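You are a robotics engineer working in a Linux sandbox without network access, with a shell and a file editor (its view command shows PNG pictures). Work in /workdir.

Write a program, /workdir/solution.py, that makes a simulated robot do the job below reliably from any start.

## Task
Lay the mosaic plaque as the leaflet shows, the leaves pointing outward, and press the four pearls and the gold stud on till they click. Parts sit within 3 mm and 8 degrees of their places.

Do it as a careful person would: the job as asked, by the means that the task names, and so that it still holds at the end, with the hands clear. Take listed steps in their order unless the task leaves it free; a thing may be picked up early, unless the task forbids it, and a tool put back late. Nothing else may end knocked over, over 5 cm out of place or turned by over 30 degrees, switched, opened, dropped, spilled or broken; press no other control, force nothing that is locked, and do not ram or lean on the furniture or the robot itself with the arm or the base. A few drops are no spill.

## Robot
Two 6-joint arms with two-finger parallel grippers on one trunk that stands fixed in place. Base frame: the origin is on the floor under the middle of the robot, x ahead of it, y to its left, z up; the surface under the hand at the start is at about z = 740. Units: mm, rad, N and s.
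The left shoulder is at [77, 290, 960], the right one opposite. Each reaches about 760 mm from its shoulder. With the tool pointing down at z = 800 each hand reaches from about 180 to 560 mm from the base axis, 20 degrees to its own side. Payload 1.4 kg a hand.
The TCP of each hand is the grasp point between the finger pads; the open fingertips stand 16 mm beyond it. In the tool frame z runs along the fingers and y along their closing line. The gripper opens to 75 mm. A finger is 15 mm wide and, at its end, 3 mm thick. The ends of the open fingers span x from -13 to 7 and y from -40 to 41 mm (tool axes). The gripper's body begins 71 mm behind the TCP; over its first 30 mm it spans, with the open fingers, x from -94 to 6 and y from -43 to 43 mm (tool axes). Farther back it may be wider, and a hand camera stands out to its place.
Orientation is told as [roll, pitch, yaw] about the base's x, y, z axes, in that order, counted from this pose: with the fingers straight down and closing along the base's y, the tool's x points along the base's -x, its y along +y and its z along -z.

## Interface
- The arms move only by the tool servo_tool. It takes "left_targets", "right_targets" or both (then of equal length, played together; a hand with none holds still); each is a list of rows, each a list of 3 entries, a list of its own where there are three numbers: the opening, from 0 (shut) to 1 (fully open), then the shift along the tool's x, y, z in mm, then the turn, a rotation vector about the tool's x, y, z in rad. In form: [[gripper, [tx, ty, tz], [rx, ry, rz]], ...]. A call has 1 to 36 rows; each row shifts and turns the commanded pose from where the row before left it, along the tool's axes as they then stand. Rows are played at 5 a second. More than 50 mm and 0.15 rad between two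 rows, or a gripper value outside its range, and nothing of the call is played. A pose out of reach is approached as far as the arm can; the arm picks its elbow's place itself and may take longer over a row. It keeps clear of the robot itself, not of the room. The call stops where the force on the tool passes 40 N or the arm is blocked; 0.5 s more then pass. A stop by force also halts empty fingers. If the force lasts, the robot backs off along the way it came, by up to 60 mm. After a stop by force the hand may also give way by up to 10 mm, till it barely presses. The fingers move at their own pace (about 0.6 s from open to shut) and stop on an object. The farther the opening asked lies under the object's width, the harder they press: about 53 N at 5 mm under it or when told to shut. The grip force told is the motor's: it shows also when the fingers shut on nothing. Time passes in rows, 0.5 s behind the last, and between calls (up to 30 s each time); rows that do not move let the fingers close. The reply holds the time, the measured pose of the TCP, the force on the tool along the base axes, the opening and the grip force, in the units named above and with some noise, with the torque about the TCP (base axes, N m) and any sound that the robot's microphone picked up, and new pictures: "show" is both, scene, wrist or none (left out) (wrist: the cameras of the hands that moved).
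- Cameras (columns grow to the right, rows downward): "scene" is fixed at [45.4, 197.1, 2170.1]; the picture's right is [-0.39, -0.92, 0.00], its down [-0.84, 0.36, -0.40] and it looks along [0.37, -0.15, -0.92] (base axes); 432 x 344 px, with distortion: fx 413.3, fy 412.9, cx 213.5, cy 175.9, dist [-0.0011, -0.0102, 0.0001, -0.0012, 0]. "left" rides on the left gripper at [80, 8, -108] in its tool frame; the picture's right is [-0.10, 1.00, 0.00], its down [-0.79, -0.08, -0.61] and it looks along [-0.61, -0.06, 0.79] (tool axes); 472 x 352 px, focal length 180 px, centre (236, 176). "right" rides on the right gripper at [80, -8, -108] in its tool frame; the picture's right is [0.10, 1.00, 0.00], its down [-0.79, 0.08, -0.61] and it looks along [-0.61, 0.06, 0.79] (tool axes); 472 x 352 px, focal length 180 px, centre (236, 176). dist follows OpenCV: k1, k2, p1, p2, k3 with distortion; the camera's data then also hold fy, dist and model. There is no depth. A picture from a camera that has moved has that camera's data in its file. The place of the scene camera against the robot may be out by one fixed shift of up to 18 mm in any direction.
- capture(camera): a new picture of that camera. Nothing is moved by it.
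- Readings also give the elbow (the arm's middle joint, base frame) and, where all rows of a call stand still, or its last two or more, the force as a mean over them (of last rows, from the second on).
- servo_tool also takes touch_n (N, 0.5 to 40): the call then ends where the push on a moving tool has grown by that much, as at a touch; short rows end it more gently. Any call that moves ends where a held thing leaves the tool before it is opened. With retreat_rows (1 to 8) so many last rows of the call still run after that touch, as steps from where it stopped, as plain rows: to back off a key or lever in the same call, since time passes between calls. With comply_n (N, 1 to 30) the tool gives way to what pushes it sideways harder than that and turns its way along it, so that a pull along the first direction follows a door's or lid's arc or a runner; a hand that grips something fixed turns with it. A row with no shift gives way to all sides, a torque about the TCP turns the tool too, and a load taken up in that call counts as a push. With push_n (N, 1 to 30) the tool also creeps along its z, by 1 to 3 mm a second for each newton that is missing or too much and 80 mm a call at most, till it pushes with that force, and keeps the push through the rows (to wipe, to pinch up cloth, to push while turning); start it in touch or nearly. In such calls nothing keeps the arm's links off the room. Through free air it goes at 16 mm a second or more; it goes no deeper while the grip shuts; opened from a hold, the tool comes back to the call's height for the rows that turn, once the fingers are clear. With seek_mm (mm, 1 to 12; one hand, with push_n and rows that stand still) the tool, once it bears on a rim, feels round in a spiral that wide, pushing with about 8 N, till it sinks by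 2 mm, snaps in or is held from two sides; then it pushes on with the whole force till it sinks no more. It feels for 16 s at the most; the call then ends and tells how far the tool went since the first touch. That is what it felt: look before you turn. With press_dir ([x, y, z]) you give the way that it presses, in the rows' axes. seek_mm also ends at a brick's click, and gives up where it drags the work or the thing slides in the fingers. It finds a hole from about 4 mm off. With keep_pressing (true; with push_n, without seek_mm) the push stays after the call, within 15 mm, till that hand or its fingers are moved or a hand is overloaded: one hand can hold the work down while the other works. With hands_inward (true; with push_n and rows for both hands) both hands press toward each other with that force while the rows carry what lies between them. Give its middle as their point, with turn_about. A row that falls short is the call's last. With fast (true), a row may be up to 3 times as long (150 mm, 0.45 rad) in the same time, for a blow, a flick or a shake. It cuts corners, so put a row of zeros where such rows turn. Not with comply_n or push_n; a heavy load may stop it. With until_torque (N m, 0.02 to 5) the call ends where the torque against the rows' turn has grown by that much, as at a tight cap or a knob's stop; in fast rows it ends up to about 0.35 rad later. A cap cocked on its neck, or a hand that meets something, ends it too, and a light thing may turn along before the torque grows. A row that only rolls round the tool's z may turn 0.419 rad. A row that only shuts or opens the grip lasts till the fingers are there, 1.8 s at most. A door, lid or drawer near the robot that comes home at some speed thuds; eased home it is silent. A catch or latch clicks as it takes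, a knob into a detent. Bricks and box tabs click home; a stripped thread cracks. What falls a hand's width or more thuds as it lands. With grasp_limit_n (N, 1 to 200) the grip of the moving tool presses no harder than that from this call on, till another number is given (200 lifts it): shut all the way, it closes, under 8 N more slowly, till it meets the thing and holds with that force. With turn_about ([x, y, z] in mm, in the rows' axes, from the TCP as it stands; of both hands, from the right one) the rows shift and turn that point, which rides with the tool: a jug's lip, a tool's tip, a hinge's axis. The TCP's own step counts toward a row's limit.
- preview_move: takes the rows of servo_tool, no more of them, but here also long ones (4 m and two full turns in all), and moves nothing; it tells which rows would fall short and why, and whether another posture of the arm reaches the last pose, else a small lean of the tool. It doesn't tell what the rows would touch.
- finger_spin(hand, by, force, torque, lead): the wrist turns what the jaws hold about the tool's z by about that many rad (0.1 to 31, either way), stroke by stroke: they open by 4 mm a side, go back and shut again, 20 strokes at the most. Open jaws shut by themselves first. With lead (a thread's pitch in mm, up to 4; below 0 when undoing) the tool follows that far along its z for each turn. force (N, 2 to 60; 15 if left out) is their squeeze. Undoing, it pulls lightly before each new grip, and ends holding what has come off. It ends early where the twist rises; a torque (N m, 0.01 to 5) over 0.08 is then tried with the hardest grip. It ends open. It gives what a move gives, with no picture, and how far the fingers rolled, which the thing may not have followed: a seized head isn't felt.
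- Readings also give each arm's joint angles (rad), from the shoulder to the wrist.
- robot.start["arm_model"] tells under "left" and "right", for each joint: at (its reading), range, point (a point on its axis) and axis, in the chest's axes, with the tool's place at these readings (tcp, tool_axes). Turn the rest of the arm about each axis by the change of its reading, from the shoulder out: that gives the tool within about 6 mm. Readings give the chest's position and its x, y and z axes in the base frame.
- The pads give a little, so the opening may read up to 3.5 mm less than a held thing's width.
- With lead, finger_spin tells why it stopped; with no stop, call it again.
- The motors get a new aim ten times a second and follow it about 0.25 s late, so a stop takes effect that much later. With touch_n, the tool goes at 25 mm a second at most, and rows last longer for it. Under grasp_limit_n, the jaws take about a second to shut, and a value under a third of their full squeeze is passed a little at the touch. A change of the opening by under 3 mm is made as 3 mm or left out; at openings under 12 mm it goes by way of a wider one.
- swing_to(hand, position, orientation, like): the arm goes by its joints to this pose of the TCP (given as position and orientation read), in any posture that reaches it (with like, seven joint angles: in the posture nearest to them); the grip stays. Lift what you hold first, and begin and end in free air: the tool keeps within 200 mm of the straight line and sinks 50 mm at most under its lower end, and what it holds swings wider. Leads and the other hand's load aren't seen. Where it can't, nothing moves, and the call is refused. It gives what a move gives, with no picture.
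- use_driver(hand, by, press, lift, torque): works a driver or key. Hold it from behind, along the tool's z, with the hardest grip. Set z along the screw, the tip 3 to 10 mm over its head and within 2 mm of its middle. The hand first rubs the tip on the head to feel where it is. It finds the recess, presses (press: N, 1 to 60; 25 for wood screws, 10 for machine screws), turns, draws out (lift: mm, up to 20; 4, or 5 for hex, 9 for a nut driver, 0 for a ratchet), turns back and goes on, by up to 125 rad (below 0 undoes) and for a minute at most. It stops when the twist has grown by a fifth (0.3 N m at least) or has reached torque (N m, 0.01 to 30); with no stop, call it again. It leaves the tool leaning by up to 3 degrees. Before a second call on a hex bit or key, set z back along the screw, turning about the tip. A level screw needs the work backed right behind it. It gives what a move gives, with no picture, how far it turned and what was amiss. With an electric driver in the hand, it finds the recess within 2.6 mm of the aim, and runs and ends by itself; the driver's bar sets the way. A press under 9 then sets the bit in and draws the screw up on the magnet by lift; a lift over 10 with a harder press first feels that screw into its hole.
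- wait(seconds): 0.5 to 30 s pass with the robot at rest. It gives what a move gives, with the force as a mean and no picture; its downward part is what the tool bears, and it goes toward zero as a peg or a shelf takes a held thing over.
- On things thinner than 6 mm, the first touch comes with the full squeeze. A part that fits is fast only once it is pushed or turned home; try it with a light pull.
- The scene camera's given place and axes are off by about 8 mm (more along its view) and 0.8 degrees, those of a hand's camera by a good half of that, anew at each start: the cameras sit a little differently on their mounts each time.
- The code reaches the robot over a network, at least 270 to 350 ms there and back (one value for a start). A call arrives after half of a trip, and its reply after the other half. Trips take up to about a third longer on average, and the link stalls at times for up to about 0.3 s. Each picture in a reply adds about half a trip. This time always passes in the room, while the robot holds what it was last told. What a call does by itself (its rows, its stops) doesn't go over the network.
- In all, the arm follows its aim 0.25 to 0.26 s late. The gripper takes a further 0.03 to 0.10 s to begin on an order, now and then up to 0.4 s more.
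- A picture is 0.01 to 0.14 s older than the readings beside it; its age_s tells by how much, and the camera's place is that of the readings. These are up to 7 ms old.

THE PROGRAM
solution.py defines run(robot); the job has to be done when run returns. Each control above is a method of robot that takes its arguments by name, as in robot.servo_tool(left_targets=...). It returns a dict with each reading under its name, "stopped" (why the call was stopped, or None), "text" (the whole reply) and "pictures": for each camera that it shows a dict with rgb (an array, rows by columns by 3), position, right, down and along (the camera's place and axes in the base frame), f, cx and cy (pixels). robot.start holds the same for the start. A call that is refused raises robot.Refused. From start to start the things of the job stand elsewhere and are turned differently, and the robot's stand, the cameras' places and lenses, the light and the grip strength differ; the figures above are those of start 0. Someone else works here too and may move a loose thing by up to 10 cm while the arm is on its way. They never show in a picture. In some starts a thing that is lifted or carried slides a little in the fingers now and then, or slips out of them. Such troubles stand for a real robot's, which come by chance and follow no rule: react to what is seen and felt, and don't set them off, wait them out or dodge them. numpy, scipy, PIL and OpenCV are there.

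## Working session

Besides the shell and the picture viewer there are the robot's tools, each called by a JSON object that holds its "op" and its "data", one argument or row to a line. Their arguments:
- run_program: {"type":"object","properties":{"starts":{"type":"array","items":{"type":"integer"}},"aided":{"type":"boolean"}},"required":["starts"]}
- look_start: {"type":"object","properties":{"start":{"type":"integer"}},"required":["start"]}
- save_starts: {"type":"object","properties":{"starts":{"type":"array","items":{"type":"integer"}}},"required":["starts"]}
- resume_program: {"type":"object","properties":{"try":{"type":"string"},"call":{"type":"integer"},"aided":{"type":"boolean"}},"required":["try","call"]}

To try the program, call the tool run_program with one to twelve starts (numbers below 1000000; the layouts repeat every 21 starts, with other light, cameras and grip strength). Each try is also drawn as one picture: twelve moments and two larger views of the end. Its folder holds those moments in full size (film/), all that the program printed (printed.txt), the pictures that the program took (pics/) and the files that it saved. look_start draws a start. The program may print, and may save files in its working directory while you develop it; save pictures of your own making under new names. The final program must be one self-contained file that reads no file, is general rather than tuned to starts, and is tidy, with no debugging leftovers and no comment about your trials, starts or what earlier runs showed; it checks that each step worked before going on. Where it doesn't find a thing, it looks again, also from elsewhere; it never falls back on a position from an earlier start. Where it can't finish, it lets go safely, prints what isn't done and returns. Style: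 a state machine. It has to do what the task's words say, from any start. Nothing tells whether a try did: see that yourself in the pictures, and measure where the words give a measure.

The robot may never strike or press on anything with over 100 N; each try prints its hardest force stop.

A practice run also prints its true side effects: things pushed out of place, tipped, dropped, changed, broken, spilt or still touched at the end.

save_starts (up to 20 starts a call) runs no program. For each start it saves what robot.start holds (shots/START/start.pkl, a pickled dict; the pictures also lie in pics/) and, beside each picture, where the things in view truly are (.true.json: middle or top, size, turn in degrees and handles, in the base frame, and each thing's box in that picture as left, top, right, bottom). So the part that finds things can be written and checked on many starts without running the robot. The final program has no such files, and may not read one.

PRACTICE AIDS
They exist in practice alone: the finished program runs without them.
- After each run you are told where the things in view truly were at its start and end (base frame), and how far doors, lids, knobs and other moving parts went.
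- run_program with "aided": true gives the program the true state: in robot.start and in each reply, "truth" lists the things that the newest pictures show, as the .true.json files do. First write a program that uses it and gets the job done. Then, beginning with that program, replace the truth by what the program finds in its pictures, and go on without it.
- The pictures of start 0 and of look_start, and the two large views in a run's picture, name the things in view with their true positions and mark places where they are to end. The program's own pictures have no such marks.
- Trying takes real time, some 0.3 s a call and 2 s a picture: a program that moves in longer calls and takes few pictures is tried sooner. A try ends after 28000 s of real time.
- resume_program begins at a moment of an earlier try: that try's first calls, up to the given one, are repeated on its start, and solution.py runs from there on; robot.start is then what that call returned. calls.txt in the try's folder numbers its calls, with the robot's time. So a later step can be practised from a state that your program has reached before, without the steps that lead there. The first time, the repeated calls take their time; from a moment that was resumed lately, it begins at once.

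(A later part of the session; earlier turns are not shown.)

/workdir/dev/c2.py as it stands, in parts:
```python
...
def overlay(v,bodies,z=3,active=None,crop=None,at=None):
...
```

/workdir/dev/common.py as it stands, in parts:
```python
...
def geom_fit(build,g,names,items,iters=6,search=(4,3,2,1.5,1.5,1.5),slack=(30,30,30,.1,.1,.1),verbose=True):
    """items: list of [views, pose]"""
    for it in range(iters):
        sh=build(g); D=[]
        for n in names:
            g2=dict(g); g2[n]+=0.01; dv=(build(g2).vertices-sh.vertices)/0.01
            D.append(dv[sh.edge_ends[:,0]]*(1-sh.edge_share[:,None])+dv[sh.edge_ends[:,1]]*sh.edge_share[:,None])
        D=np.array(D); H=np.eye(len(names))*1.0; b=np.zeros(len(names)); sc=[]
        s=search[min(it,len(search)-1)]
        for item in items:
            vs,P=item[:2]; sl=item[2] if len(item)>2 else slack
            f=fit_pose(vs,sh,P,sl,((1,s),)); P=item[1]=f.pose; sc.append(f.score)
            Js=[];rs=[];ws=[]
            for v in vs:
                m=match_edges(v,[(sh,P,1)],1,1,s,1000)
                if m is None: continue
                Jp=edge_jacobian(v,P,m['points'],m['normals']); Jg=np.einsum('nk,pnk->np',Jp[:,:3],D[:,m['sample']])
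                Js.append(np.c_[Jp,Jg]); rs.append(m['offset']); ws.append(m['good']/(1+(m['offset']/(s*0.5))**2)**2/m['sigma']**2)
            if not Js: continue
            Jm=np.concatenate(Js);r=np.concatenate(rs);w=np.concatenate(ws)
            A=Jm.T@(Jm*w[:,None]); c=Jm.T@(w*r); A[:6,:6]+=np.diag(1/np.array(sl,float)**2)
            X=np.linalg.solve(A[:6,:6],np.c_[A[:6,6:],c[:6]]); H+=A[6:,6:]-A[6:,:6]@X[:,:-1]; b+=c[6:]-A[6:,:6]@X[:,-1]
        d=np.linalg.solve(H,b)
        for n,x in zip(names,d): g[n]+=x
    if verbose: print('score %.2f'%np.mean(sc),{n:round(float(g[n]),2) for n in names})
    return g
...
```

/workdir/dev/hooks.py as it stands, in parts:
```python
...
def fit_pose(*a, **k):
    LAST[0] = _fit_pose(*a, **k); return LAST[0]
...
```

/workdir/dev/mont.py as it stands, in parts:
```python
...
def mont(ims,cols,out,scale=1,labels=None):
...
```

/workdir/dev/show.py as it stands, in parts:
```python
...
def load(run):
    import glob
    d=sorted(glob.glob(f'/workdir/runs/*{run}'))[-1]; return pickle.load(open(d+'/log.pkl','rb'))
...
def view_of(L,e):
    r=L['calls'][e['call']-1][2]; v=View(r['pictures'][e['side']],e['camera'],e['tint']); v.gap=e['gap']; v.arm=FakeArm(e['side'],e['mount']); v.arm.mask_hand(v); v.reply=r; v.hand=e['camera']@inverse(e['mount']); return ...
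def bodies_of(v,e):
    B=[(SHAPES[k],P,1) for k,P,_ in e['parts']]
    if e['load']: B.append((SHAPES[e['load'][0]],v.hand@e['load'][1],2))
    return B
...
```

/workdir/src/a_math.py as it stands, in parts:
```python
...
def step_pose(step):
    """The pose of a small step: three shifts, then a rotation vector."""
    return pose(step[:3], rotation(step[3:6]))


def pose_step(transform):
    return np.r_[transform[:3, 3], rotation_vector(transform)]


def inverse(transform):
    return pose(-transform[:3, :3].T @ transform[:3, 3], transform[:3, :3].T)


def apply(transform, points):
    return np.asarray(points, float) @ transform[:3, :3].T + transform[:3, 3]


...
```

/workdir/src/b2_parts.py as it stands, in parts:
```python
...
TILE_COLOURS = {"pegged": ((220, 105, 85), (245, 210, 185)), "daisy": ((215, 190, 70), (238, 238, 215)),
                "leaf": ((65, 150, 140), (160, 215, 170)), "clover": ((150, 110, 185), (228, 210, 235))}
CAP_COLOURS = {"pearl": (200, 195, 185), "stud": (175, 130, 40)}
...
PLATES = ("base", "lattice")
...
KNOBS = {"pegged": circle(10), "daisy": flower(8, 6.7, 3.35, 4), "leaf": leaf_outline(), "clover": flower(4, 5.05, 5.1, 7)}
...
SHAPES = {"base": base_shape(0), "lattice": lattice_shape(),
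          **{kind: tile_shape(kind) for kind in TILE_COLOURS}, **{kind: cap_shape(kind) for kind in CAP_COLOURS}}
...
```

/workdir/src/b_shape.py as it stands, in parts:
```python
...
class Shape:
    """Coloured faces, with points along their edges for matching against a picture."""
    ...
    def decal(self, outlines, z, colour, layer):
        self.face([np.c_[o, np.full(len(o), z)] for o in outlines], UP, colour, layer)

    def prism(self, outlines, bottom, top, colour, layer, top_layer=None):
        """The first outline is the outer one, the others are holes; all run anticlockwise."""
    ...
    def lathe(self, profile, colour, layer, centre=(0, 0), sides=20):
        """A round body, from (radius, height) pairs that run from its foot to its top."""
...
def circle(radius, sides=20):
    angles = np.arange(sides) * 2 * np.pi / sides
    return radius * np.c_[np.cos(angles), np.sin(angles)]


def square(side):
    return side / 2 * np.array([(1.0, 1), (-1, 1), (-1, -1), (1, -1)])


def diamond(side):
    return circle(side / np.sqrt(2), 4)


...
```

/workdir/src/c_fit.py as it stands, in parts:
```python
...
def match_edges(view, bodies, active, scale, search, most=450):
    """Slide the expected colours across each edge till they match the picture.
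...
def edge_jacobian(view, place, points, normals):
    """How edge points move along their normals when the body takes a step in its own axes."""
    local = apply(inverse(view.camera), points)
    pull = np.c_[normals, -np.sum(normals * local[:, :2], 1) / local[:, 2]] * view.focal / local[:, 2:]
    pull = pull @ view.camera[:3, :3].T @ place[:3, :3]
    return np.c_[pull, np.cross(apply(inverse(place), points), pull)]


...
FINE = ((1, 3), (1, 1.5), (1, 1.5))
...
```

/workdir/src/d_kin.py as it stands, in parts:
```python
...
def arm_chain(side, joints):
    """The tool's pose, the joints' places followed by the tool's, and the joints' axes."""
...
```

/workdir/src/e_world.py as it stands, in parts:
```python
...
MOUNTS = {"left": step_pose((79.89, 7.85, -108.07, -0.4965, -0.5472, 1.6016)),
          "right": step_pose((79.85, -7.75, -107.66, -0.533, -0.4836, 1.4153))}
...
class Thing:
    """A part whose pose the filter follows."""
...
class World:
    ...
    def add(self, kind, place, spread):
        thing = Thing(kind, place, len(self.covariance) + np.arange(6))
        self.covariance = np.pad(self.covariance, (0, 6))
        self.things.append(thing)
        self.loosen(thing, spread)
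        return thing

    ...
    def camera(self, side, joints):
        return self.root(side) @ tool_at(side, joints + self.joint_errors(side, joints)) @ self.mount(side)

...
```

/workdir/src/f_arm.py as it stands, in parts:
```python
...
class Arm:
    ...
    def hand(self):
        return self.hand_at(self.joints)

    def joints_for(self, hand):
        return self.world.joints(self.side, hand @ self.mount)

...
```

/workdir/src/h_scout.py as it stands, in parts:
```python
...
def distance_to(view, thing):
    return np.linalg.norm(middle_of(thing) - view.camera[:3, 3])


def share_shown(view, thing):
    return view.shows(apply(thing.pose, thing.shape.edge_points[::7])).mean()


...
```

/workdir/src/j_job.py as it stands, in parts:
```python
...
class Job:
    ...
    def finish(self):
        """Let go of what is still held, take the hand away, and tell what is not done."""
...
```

```bash
cd /workdir/dev; cat > geo.py <<'E'
from show import *
def geom(build,g,names,items,searches=(1.5,1.5,1.5,1.5),hold=1.0):
    """items: dict(views=[(view,others,rank)],pose,prior,slack,kind); cameras are in the frame in which the pose is constant"""
    g0=dict(g)
    for s in searches:
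        cache={}
        def get(kind):
            if kind not in cache:
                sh=build(g,kind); D=[]
                for n in names:
                    g2=dict(g); g2[n]+=0.01; dv=(build(g2,kind).vertices-sh.vertices)/0.01
                    D.append(dv[sh.edge_ends[:,0]]*(1-sh.edge_share[:,None])+dv[sh.edge_ends[:,1]]*sh.edge_share[:,None])
                cache[kind]=sh,np.array(D)
            return cache[kind]
        H=np.eye(len(names))*hold; b=hold*np.array([g0[n]-g[n] for n in names]); back=[]
        for it in items:
            P=it['pose']; Js=[];rs=[];ws=[];sc=[]; sh,D=get(it['kind'])
            for v,oth,rank in it['views']:
                m=match_edges(v,[(sh,P,rank)]+oth,1,1,s,500)
                if m is None: continue
                Jp=edge_jacobian(v,P,m['points'],m['normals']); Jg=np.einsum('nk,pnk->np',Jp[:,:3],D[:,m['sample']])
                Js.append(np.c_[Jp,Jg]); rs.append(m['offset']); ws.append(m['good']/(1+(m['offset']/(s*0.4))**2)**2/(2*m['sigma'])**2/np.sqrt(len(it['views']))); sc.append(np.mean(m['good']&(abs(m['offset'])<.5)))
            if not Js: continue
            it['score']=np.mean(sc)
            Jm=np.concatenate(Js);r=np.concatenate(rs);w=np.concatenate(ws); St=np.diag(1/np.array(it['slack'],float)**2)
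            A=Jm.T@(Jm*w[:,None]); c=Jm.T@(w*r); A[:6,:6]+=St; c[:6]-=St@pose_step(inverse(it['prior'])@P)
            X=np.linalg.solve(A[:6,:6],np.c_[A[:6,6:],c[:6]]); H+=A[6:,6:]-A[6:,:6]@X[:,:-1]; b+=c[6:]-A[6:,:6]@X[:,-1]; back.append((it,X))
        d=np.linalg.solve(H,b)
        for n,x in zip(names,d): g[n]+=x
        for it,X in back: it['pose']=it['pose']@step_pose(X[:,-1]-X[:,:-1]@d)
    print('score %.2f'%np.mean([it.get('score',0) for it in items]),{n:round(float(g[n]),2) for n in names})
def reframe(v,F,B):
    w=copy.copy(v); w.camera=inverse(F)@v.camera; return w,[(s,inverse(F)@P,r) for s,P,r in B]
def laid_items(run,far=190,most=14):
    L=load(run); out={}
    for e in L['views']:
        lat=[(k,P,f) for k,P,f in e['parts'] if k=='lattice']
        if not lat or not lat[0][2]: continue
        LP=lat[0][1]; laid=[(k,P) for k,P,f in e['parts'] if k in TILE_COLOURS and np.abs((inverse(LP)@P)[:3,3]).max()<70 and abs((inverse(LP)@P)[2,3])<1e-3]
        v=view_of(L,e); B=bodies_of(v,e); fl=None
        for k,P in laid:
            T=Thing(k,P)
            if share_shown(v,T)<.75 or distance_to(v,T)>far: continue
            fl=fl or fit_pose([(v,SHAPES['lattice'])],LP,(3,3,3,.03,.03,.03),FINE,[b for b in B if b[0] is not SHAPES['lattice']])
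            R=inverse(LP)@P; w,oth=reframe(v,fl.pose,[(SHAPES['lattice'],fl.pose,1)]+[b for b in B if b[0] not in (SHAPES['lattice'],SHAPES['base']) and b[1] is not P and np.linalg.norm(b[1][:3,3]-P[:3,3])<70])
            out.setdefault((k,tuple(R[:2,3].round())),dict(kind=k,views=[],pose=R,prior=R,slack=(.5,.5,.01,1e-4,1e-4,.02),run=run))['views'].append((w,oth,1))
    for it in out.values(): it['views']=it['views'][::max(1,len(it['views'])//most)]
    return list(out.values())
def held_items(run,most=4):
    L=load(run); out={}
    for e in L['views']:
        if e['load'] and e['load'][0] in TILE_COLOURS:
            k,g,tk=e['load']; v=view_of(L,e); P=v.hand@tk
            w,oth=reframe(v,v.hand,[(SHAPES[kk],Q,1) for kk,Q,_ in e['parts'] if kk in PLATES or np.linalg.norm(Q[:3,3]-P[:3,3])<70])
            out.setdefault((k,round(tk[0,3],3)),dict(kind=k,views=[],pose=tk,prior=tk,slack=(2,2,2,.05,.05,.05),run=run))['views'].append((w,oth,2))
    for it in out.values(): it['views']=it['views'][:most]
    return list(out.values())
E
cat > t38.py <<'E'
from geo import *
def build(g,kind):
    plate,knob=TILE_COLOURS[kind]; sh=Shape(1.2); ph=g['ph']; kh=g['kh']
    sh.prism([diamond(g['side'])],0,ph,plate,1)
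    sh.decal([diamond(g['line']+g['lw']),diamond(g['line']-g['lw'])],ph+g['lz'],tuple(np.add(knob,1)),3)
    sh.prism([KNOBS[kind]*g[kind]/10],ph,kh,knob,5)
    if kind=='pegged':
        sh.lathe([(g['pr'],kh),(g['pr'],kh+g['pg']-1),(g['pr']-1,kh+g['pg']),(0,kh+g['pg'])],CAP_COLOURS['stud'],8,(0,0),10)
    elif kind=='daisy': sh.decal([circle(g['eye'],12)],kh,(225,150,45),7)
    elif kind=='leaf':
        vein=np.array([(-0.45,0),(4.2,-4.6),(4.7,-4.2),(0.45,0),(4.7,4.2),(4.2,4.6)])
        for o in [square(1)*(27.5,0.7)]+[vein+(g['v%d'%i],0) for i in range(3)]: sh.decal([o],kh,(90,140,110),7)
    return sh.finish()
g=dict(side=34,ph=4,kh=16,line=30,lw=1.2,lz=0,pegged=10,daisy=10,leaf=10,pr=2.4,pg=7,eye=3.6,v0=-9,v1=-4,v2=1)
laid=[it for r in ('019_start5','019_start3','018_start0') for it in laid_items(r) if it['kind']!='leaf']
held=[it for r in ('019_start5','019_start3','019_start0','018_start0') for it in held_items(r)]
print([(it['kind'],len(it['views'])) for it in laid+held])
for it in laid: 
    if it['kind']=='pegged': geom(build,dict(g),['ph','kh','line','lw','pegged','pr','pg'],[dict(it)])
geom(build,g,[n for n in g if n!='lz'],laid+held,(2,1.5,1.5,1.5,1.5,1.5))
for it in laid+held: print(it['run'][-8:],it['kind'],'%.2f'%it['score'],pose_step(inverse(it['prior'])@it['pose'])*[1,1,1,57,57,57])
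ims=[]
for it in laid[:2]+held:
    v,oth,rank=it['views'][len(it['views'])//2]; ims.append(overlay(v,[(build(g,it['kind']),it['pose'],rank)]+oth,7,active=1,crop=520,at=apply(it['pose'],[0,0,8])))
mont(ims[:12],4,'v/a.png',.77)
E
python3 t38.py
```

```text
[('pegged', 19), ('pegged', 5), ('pegged', 5), ('daisy', 5), ('daisy', 2), ('daisy', 1), ('pegged', 4), ('leaf', 4), ('leaf', 4), ('leaf', 4), ('pegged', 4), ('leaf', 4), ('pegged', 4), ('pegged', 4), ('daisy', 4), ('daisy', 4), ('daisy', 3)]
score 0.63 {'ph': 4.47, 'kh': 15.77, 'line': 29.56, 'lw': 1.16, 'pegged': 9.91, 'pr': 2.39, 'pg': 7.26}
score 0.73 {'ph': 4.51, 'kh': 15.85, 'line': 29.52, 'lw': 1.22, 'pegged': 9.89, 'pr': 2.42, 'pg': 7.11}
score 0.27 {'ph': 3.03, 'kh': 17.49, 'line': 30.91, 'lw': 1.65, 'pegged': 9.53, 'pr': 2.57, 'pg': 6.81}
score 0.65 {'side': 34.12, 'ph': 4.72, 'kh': 16.01, 'line': 29.52, 'lw': 1.44, 'pegged': 9.86, 'daisy': 9.94, 'leaf': 9.76, 'pr': 2.42, 'pg': 7.05, 'eye': 3.51, 'v0': -8.51, 'v1': -3.43, 'v2': 1.35}
9_start5 pegged 0.67 [-0.22 -0.02 -0.01  0.    0.    0.03]
9_start3 pegged 0.77 [ 0.22  0.21 -0.   -0.    0.    0.1 ]
8_start0 pegged 0.18 [-0.58  0.59  0.    0.   -0.   -0.01]
8_start0 daisy 0.76 [-0.19  0.28  0.01  0.   -0.    0.19]
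8_start0 daisy 0.78 [-0.16 -0.04  0.   -0.    0.    0.43]
8_start0 daisy 0.89 [-0.16 -0.12  0.   -0.    0.    0.87]
9_start5 pegged 0.68 [-0.82  0.55  2.21 -1.9  -1.96  0.58]
9_start5 leaf 0.60 [-0.75 -0.    0.38 -0.76 -0.03 -0.03]
9_start5 leaf 0.68 [-0.57  0.1   0.67 -0.49  0.43 -0.22]
9_start5 leaf 0.55 [ 0.09  0.43 -0.96  0.52  1.32 -0.81]
9_start3 pegged 0.63 [-0.62  0.29 -0.22  0.84  1.1   1.2 ]
9_start3 leaf 0.60 [-0.45 -0.03 -0.07  0.91 -1.37 -0.32]
9_start0 pegged 0.71 [-1.61 -0.57  0.14 -0.48  0.01 -0.55]
8_start0 pegged 0.71 [ 0.04  0.29 -0.81  0.01  0.36  0.15]
8_start0 daisy 0.61 [-0.84 -0.38  0.56 -0.81  0.3   0.03]
8_start0 daisy 0.63 [ 0.37 -0.42 -0.6  -0.24 -0.07  0.42]
8_start0 daisy 0.64 [-0.14 -0.04 -0.86  1.97  1.31  0.25]
```

View /workdir/v/a.png

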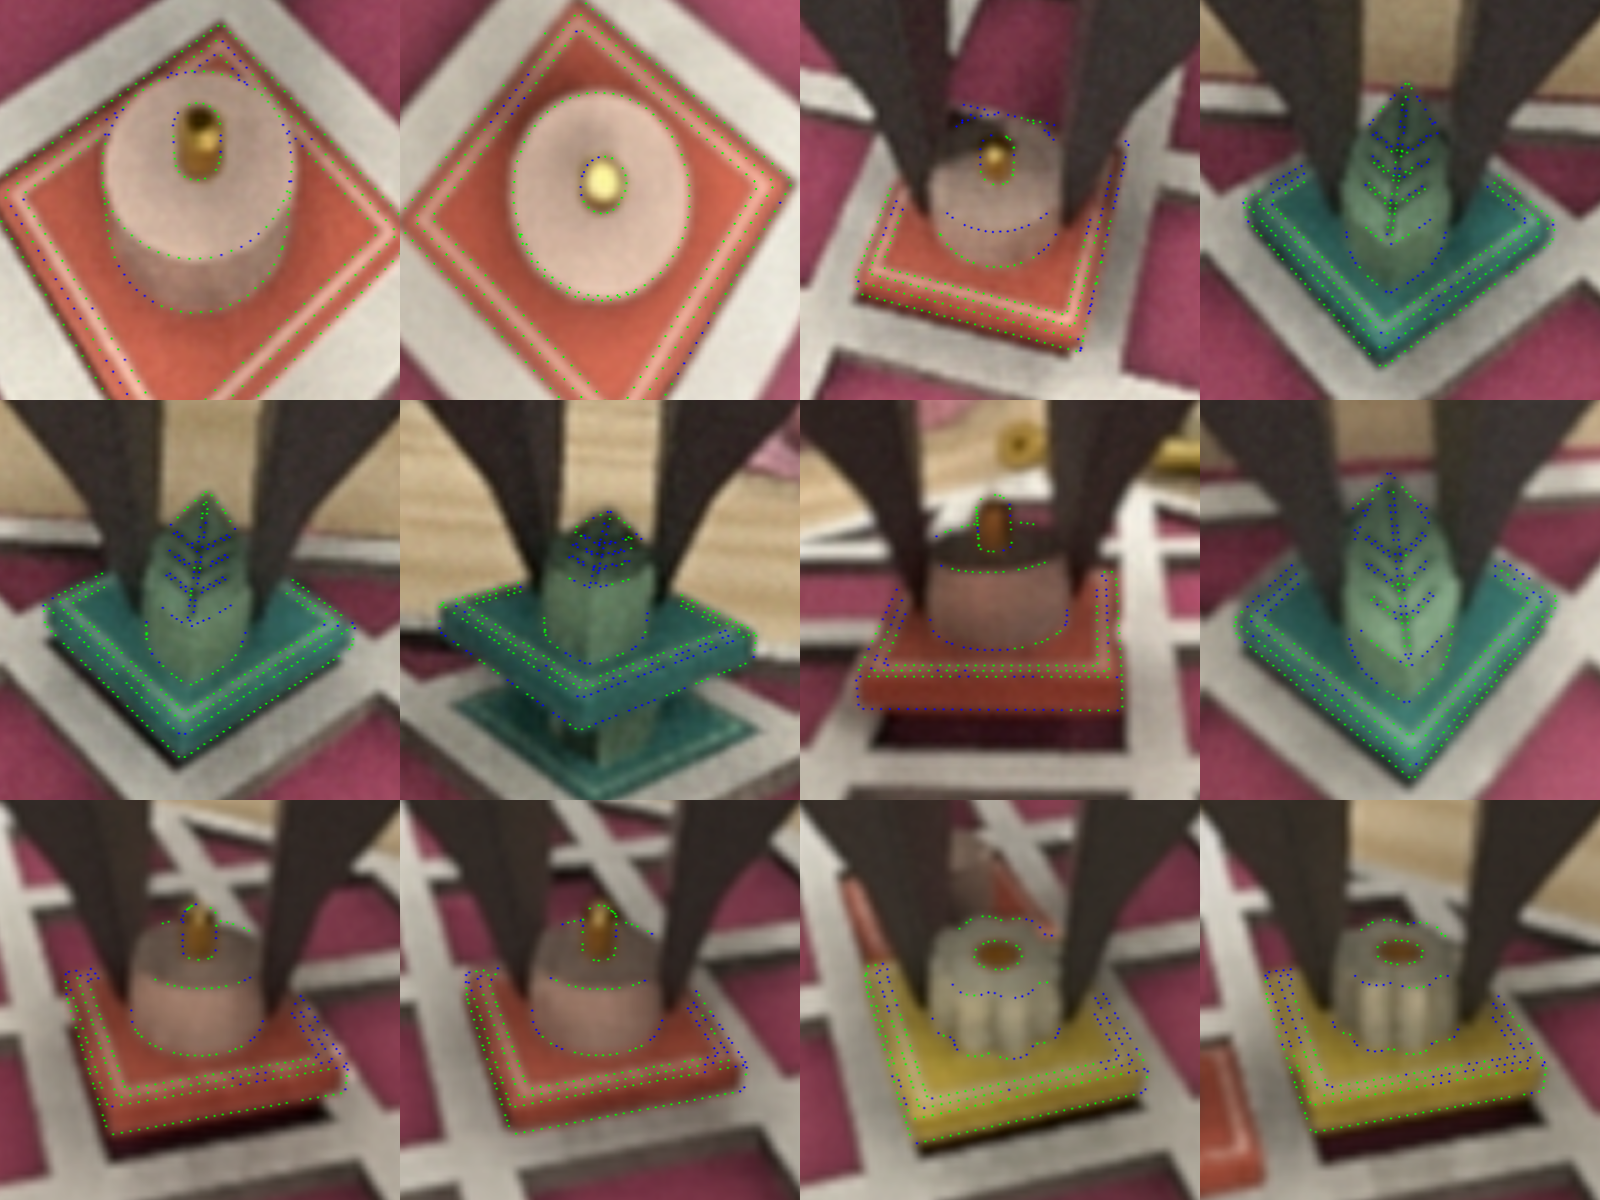

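```bash
cd /workdir/dev; cat > t39.py <<'E'
from geo import *
def build(g,kind):
    plate,knob=TILE_COLOURS[kind]; sh=Shape(1.2); ph=g['ph']; kh=g['kh']
    sh.prism([diamond(g['side'])],0,ph,plate,1)
    sh.decal([diamond(g['line']+g['lw']),diamond(g['line']-g['lw'])],ph+g['lz'],tuple(np.add(knob,1)),3)
    K=KNOBS[kind]*g[kind]/10
    if kind=='leaf':
        half=np.array([(g['x0'],0),(12,g['y1']),(6,g['y2']),(2,g['y3']),(-3,g['y4']),(-7,g['y5']),(-10,g['y6']),(-13,g['y7']),(g['x8'],0)]); K=np.r_[half,half[-2:0:-1]*(1,-1)]
    sh.prism([K],ph,kh,knob,5)
    if kind=='pegged':
        sh.lathe([(g['pr'],kh),(g['pr'],kh+g['pg']-1),(g['pr']-1,kh+g['pg']),(0,kh+g['pg'])],CAP_COLOURS['stud'],8,(0,0),10)
    elif kind=='daisy': sh.decal([circle(g['eye'],12)],kh+g['dz'],(225,150,45),7)
    elif kind=='leaf':
        a,b,w=g['va'],g['vb'],g['vw']
        vein=np.array([(-w*.7,0),(a-w*.35,-b-w*.35),(a+w*.35,-b+w*.35),(w*.7,0),(a+w*.35,b-w*.35),(a-w*.35,b+w*.35)])
        for o in [np.array([(g['m1'],g['mw']/2),(g['m0'],g['mw']/2),(g['m0'],-g['mw']/2),(g['m1'],-g['mw']/2)])]+[vein+(g['v%d'%i],0) for i in range(3)]: sh.decal([o],kh+g['dz'],(90,140,110),7)
    return sh.finish()
g=dict(side=34,ph=4.9,kh=16,line=29.5,lw=1.2,lz=0,pegged=9.9,daisy=10,leaf=10,pr=2.4,pg=7,eye=3.5,v0=-8.5,v1=-3.4,v2=1.4,x0=17.5,y1=3.1,y2=5.7,y3=7.3,y4=7.8,y5=7.15,y6=5.8,y7=3,x8=-15.4,va=4.45,vb=4.4,vw=.7,m0=-13.7,m1=13.7,mw=.7,dz=0)
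laid=[it for r in ('019_start5','019_start3','018_start0') for it in laid_items(r) if it['kind']!='leaf' and (r,it['kind'])!=('018_start0','pegged')]
held=[it for r in ('019_start5','019_start3','019_start0','018_start0') for it in held_items(r)]
free=[]
for run in ('019_start5','019_start3','019_start0','019_start2','018_start0','018_start2'):
    L=load(run)
    for e in L['views']:
        v=None
        for k,P,f in e['parts']:
            if f and k in TILE_COLOURS and np.linalg.norm(P[:3,3]-e['camera'][:3,3])<(200 if k!='pegged' else 0):
                v=v or view_of(L,e); free.append(dict(kind=k,views=[(v,[],1)],pose=P,prior=P,slack=(3,3,3,.03,.03,.05),run=run))
print(len(free),[sum(it['kind']==k for it in free) for k in TILE_COLOURS])
g['clover']=10
geom(build,g,[n for n in g if n!='leaf'],laid+held+free,(2,1.5,1.5,1.5,1.5,1.5,1.5,1.5))
for k in TILE_COLOURS: print(k,np.round([np.mean([it['score'] for it in S if it['kind']==k] or [0]) for S in (laid,held,free)],2))
pickle.dump(g,open('g.pkl','wb'))
ims=[]
for it in held[1:4]+held[5:6]+sorted([i for i in free if i['kind']=='leaf'],key=lambda it:np.linalg.norm(it['pose'][:3,3]-it['views'][0][0].camera[:3,3]))[:4]+[i for i in free if i['kind']=='clover'][:2]+[i for i in free if i['kind']=='daisy'][:2]:
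    v,oth,rank=it['views'][0]; ims.append(overlay(v,[(build(g,it['kind']),it['pose'],rank)]+oth,7,active=1,crop=520,at=apply(it['pose'],[0,0,8])))
mont(ims[:12],4,'v/a.png',.77)
E
python3 t39.py
```

```text
100 [0, 35, 36, 29]
score 0.83 {'side': 34.07, 'ph': 4.3, 'kh': 15.69, 'line': 29.63, 'lw': 1.62, 'lz': 0.41, 'pegged': 9.84, 'daisy': 9.98, 'pr': 2.38, 'pg': 7.22, 'eye': 3.54, 'v0': -9.12, 'v1': -4.08, 'v2': 0.92, 'x0': 18.14, 'y1': 3.23, 'y2': 5.91, 'y3': 7.4, 'y4': 7.9, 'y5': 7.05, 'y6': 5.67, 'y7': 2.45, 'x8': -15.17, 'va': 5.13, 'vb': 4.56, 'vw': 0.8, 'm0': -13.2, 'm1': 14.09, 'mw': 0.87, 'dz': 0.16, 'clover': 9.96}
pegged [0.74 0.7  0.  ]
daisy [0.84 0.62 0.82]
leaf [0.   0.64 0.85]
clover [0.   0.   0.89]
```

View /workdir/v/a.png

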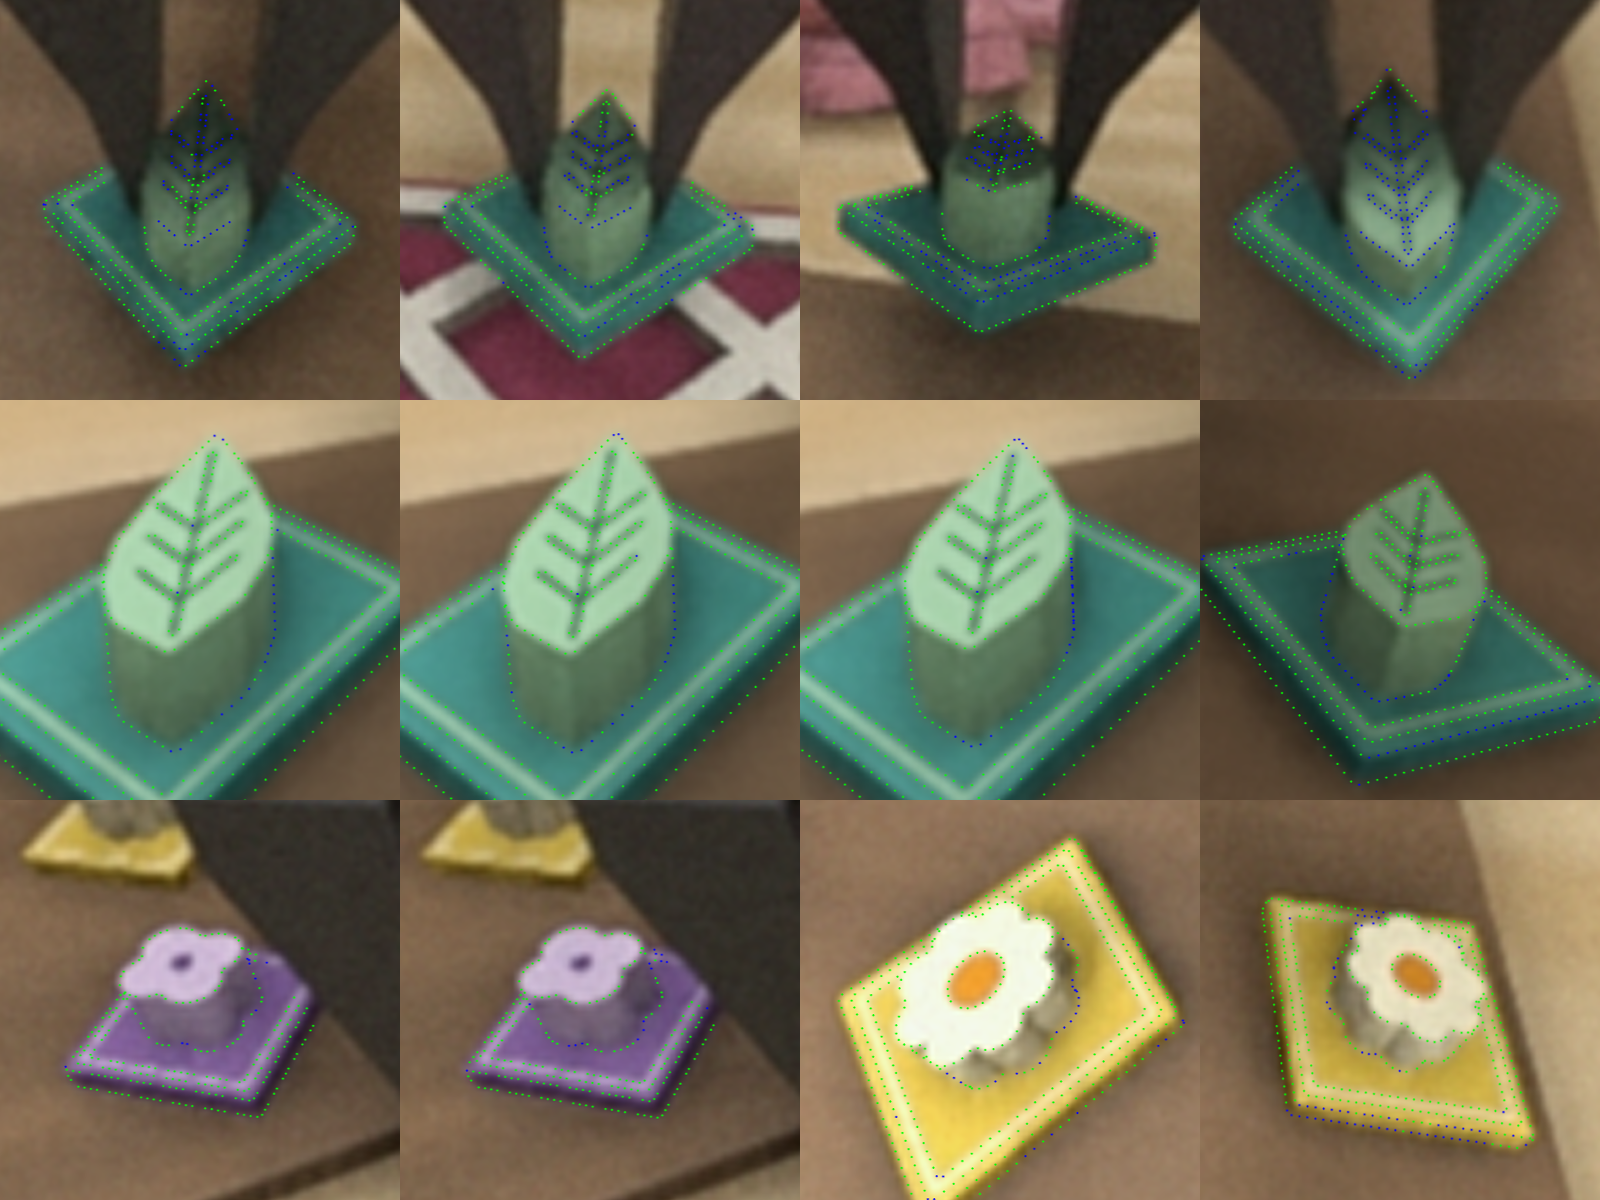

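```bash
cd /workdir/dev; cat > t40.py <<'E'
from show import *
L=load('019_start5'); R=[]
for H,t in L['pre']:
    q=joints_for('right',H); _,pts,_=arm_chain('right',q); ok='every row' in t
    R.append((ok,q,pts,H,t))
print(len(R))
for ok,q,pts,H,t in sorted(R,key=lambda r:r[1][0]):
    if q[0]>.75 or not ok: print('ok ' if ok else 'BAD',q[:3],'tcp',H[:3,3].round(),'elb',pts[2].round(),'wr',pts[4].round(),'cam',(H@MOUNTS['right'])[:3,3].round(),'' if ok else t[t.index('row 1:')+7:][:28])
n,kw,r=L['calls'][83]; print(r['right_joint angles'],r['right_position'])
for i in (76,77,81,82): r=L['calls'][i][2]; print(r['right_joint angles'],r['right_position'],r['right_ft_force'])
E
python3 t40.py | sed -E 's/ +/ /g; s/\[ /[/g; s/\. / /g; s/\.\]/]/g'
```

```text
68
ok [0.75 0.65 0.01] tcp [390 21 826] elb [192 -177 1169] wr [379 -1 996] cam [347 -87 894] 
ok [0.75 0.58 0.26] tcp [399 -8 805] elb [181 -187 1180] wr [357 -22 971] cam [284 -53 858] 
ok [0.76 1.15 -0.75] tcp [447 64 787] elb [248 -120 1069] wr [441 63 958] cam [340 52 866] 
ok [0.76 0.5 0.26] tcp [336 -36 822] elb [166 -198 1191] wr [336 -35 994] cam [304 -136 906] 
ok [0.77 0.45 0.36] tcp [287 -100 822] elb [157 -206 1198] wr [309 -59 988] cam [258 -173 931] 
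ok [0.8 0.93 -0.21] tcp [326 3 766] elb [220 -134 1119] wr [373 26 930] cam [263 -37 878] 
ok [0.81 0.91 -0.3 ] tcp [332 27 791] elb [218 -135 1122] wr [379 34 957] cam [256 9 901] 
ok [0.81 1.12 -0.68] tcp [400 29 783] elb [237 -113 1075] wr [409 67 950] cam [388 -53 888] 
ok [0.82 0.33 0.58] tcp [287 -30 815] elb [132 -224 1210] wr [285 -61 984] cam [284 -148 878] 
ok [0.83 0.79 -0.14] tcp [321 20 802] elb [201 -147 1145] wr [359 25 970] cam [240 0 907] 
ok [0.84 0.72 0.13] tcp [347 45 773] elb [190 -155 1158] wr [344 18 943] cam [343 -72 839] 
ok [0.85 0.81 -0.29] tcp [350 25 828] elb [199 -141 1142] wr [363 47 998] cam [310 -57 927] 
ok [0.86 1.14 -0.7 ] tcp [387 85 773] elb [230 -102 1069] wr [399 94 945] cam [317 17 866] 
ok [0.86 0.9 -0.33] tcp [318 12 806] elb [208 -128 1124] wr [360 49 969] cam [270 -42 919] 
ok [0.87 0.67 0.2 ] tcp [260 -40 780] elb [180 -159 1166] wr [307 -9 943] cam [204 -85 893] 
ok [0.92 1.14 -0.67] tcp [344 79 772] elb [217 -93 1071] wr [367 106 940] cam [296 8 876] 
ok [0.96 0.72 0.28] tcp [174 -8 769] elb [170 -141 1159] wr [267 -2 913] cam [132 -18 895] 
ok [0.99 0.95 -0.25] tcp [218 40 784] elb [190 -104 1113] wr [305 70 929] cam [178 19 910] 
ok [1.01 0.36 0.48] tcp [215 -71 824] elb [120 -205 1207] wr [231 -29 990] cam [193 -148 933] 
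ok [1.03 0.92 -0.34] tcp [251 72 798] elb [179 -103 1120] wr [300 96 962] cam [190 32 911] 
BAD [1.03 0.32 0.81] tcp [215 -42 773] elb [113 -210 1210] wr [207 -53 944] cam [156 -136 847] the arm would meet the robot
ok [1.05 0.52 0.27] tcp [230 -12 815] elb [135 -169 1189] wr [245 20 983] cam [202 -93 918] 
ok [1.07 1.11 -0.61] tcp [223 70 792] elb [182 -75 1077] wr [290 124 941] cam [190 34 917] 
ok [1.09 0.75 0.12] tcp [303 131 778] elb [154 -123 1153] wr [267 92 942] cam [223 34 825] 
ok [1.1 0.75 -0.02] tcp [260 33 796] elb [150 -122 1154] wr [251 76 962] cam [285 -43 904] 
BAD [1.17 0.45 0.71] tcp [215 38 766] elb [113 -175 1197] wr [188 -1 932] cam [151 -68 817] the arm would meet the robot
BAD [1.17 0.42 0.39] tcp [153 -12 824] elb [110 -182 1201] wr [192 12 989] cam [90 -59 932] the arm would meet the robot
ok [1.18 1.09 -0.76] tcp [298 220 825] elb [158 -65 1082] wr [266 196 992] cam [206 140 881] 
BAD [1.2 0.58 0.17] tcp [187 51 813] elb [120 -146 1181] wr [203 67 984] cam [127 -21 910] the arm would meet the robot
ok [1.2 1.06 -0.48] tcp [206 57 786] elb [150 -67 1090] wr [230 138 936] cam [200 7 910] 
ok [1.21 1.12 -0.65] tcp [283 240 787] elb [152 -59 1074] wr [253 204 952] cam [210 140 839] 
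BAD [1.26 0.65 0.33] tcp [253 113 783] elb [115 -130 1171] wr [183 83 937] cam [136 54 812] the arm would meet the robot
BAD [1.26 0.76 0.03] tcp [219 198 801] elb [122 -108 1152] wr [201 139 962] cam [189 74 841] the arm would meet the robot
BAD [1.26 0.32 0.57] tcp [154 -21 812] elb [91 -201 1210] wr [155 -1 983] cam [156 -115 907] the arm would meet the robot
BAD [1.32 0.22 0.69] tcp [136 -6 818] elb [79 -225 1218] wr [134 -12 990] cam [114 -112 898] the arm would meet the robot
BAD [1.32 0.72 0.21] tcp [179 184 779] elb [108 -112 1158] wr [167 119 938] cam [163 56 816] the arm would meet the robot
BAD [1.33 0.62 0.18] tcp [167 -22 819] elb [101 -131 1175] wr [148 60 969] cam [186 -69 944] the arm would meet the robot
BAD [1.42 0.45 0.6 ] tcp [174 88 797] elb [80 -166 1198] wr [113 43 951] cam [72 5 826] the arm would meet the robot
[0.6, 1.096, 0.0, 0.902, 0.911, 1.649, 0.592] [485.0, 4.7, 790.1]
[0.607, 1.098, 0.0, 0.904, 0.913, 1.655, 0.597] [482.0, 6.9, 788.8] [11.6, 7.1, 4.9]
[0.607, 1.077, 0.0, 0.916, 0.96, 1.653, 0.599] [472.3, 0.3, 795.2] [2.4, 1.6, -0.2]
[0.607, 1.08, 0.0, 0.916, 0.958, 1.653, 0.6] [472.4, 0.5, 793.6] [-1.7, -0.5, -0.3]
[0.602, 1.1, 0.0, 0.899, 0.918, 1.649, 0.592] [482.9, 4.8, 789.1] [7.6, 5.2, 4.1]
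```

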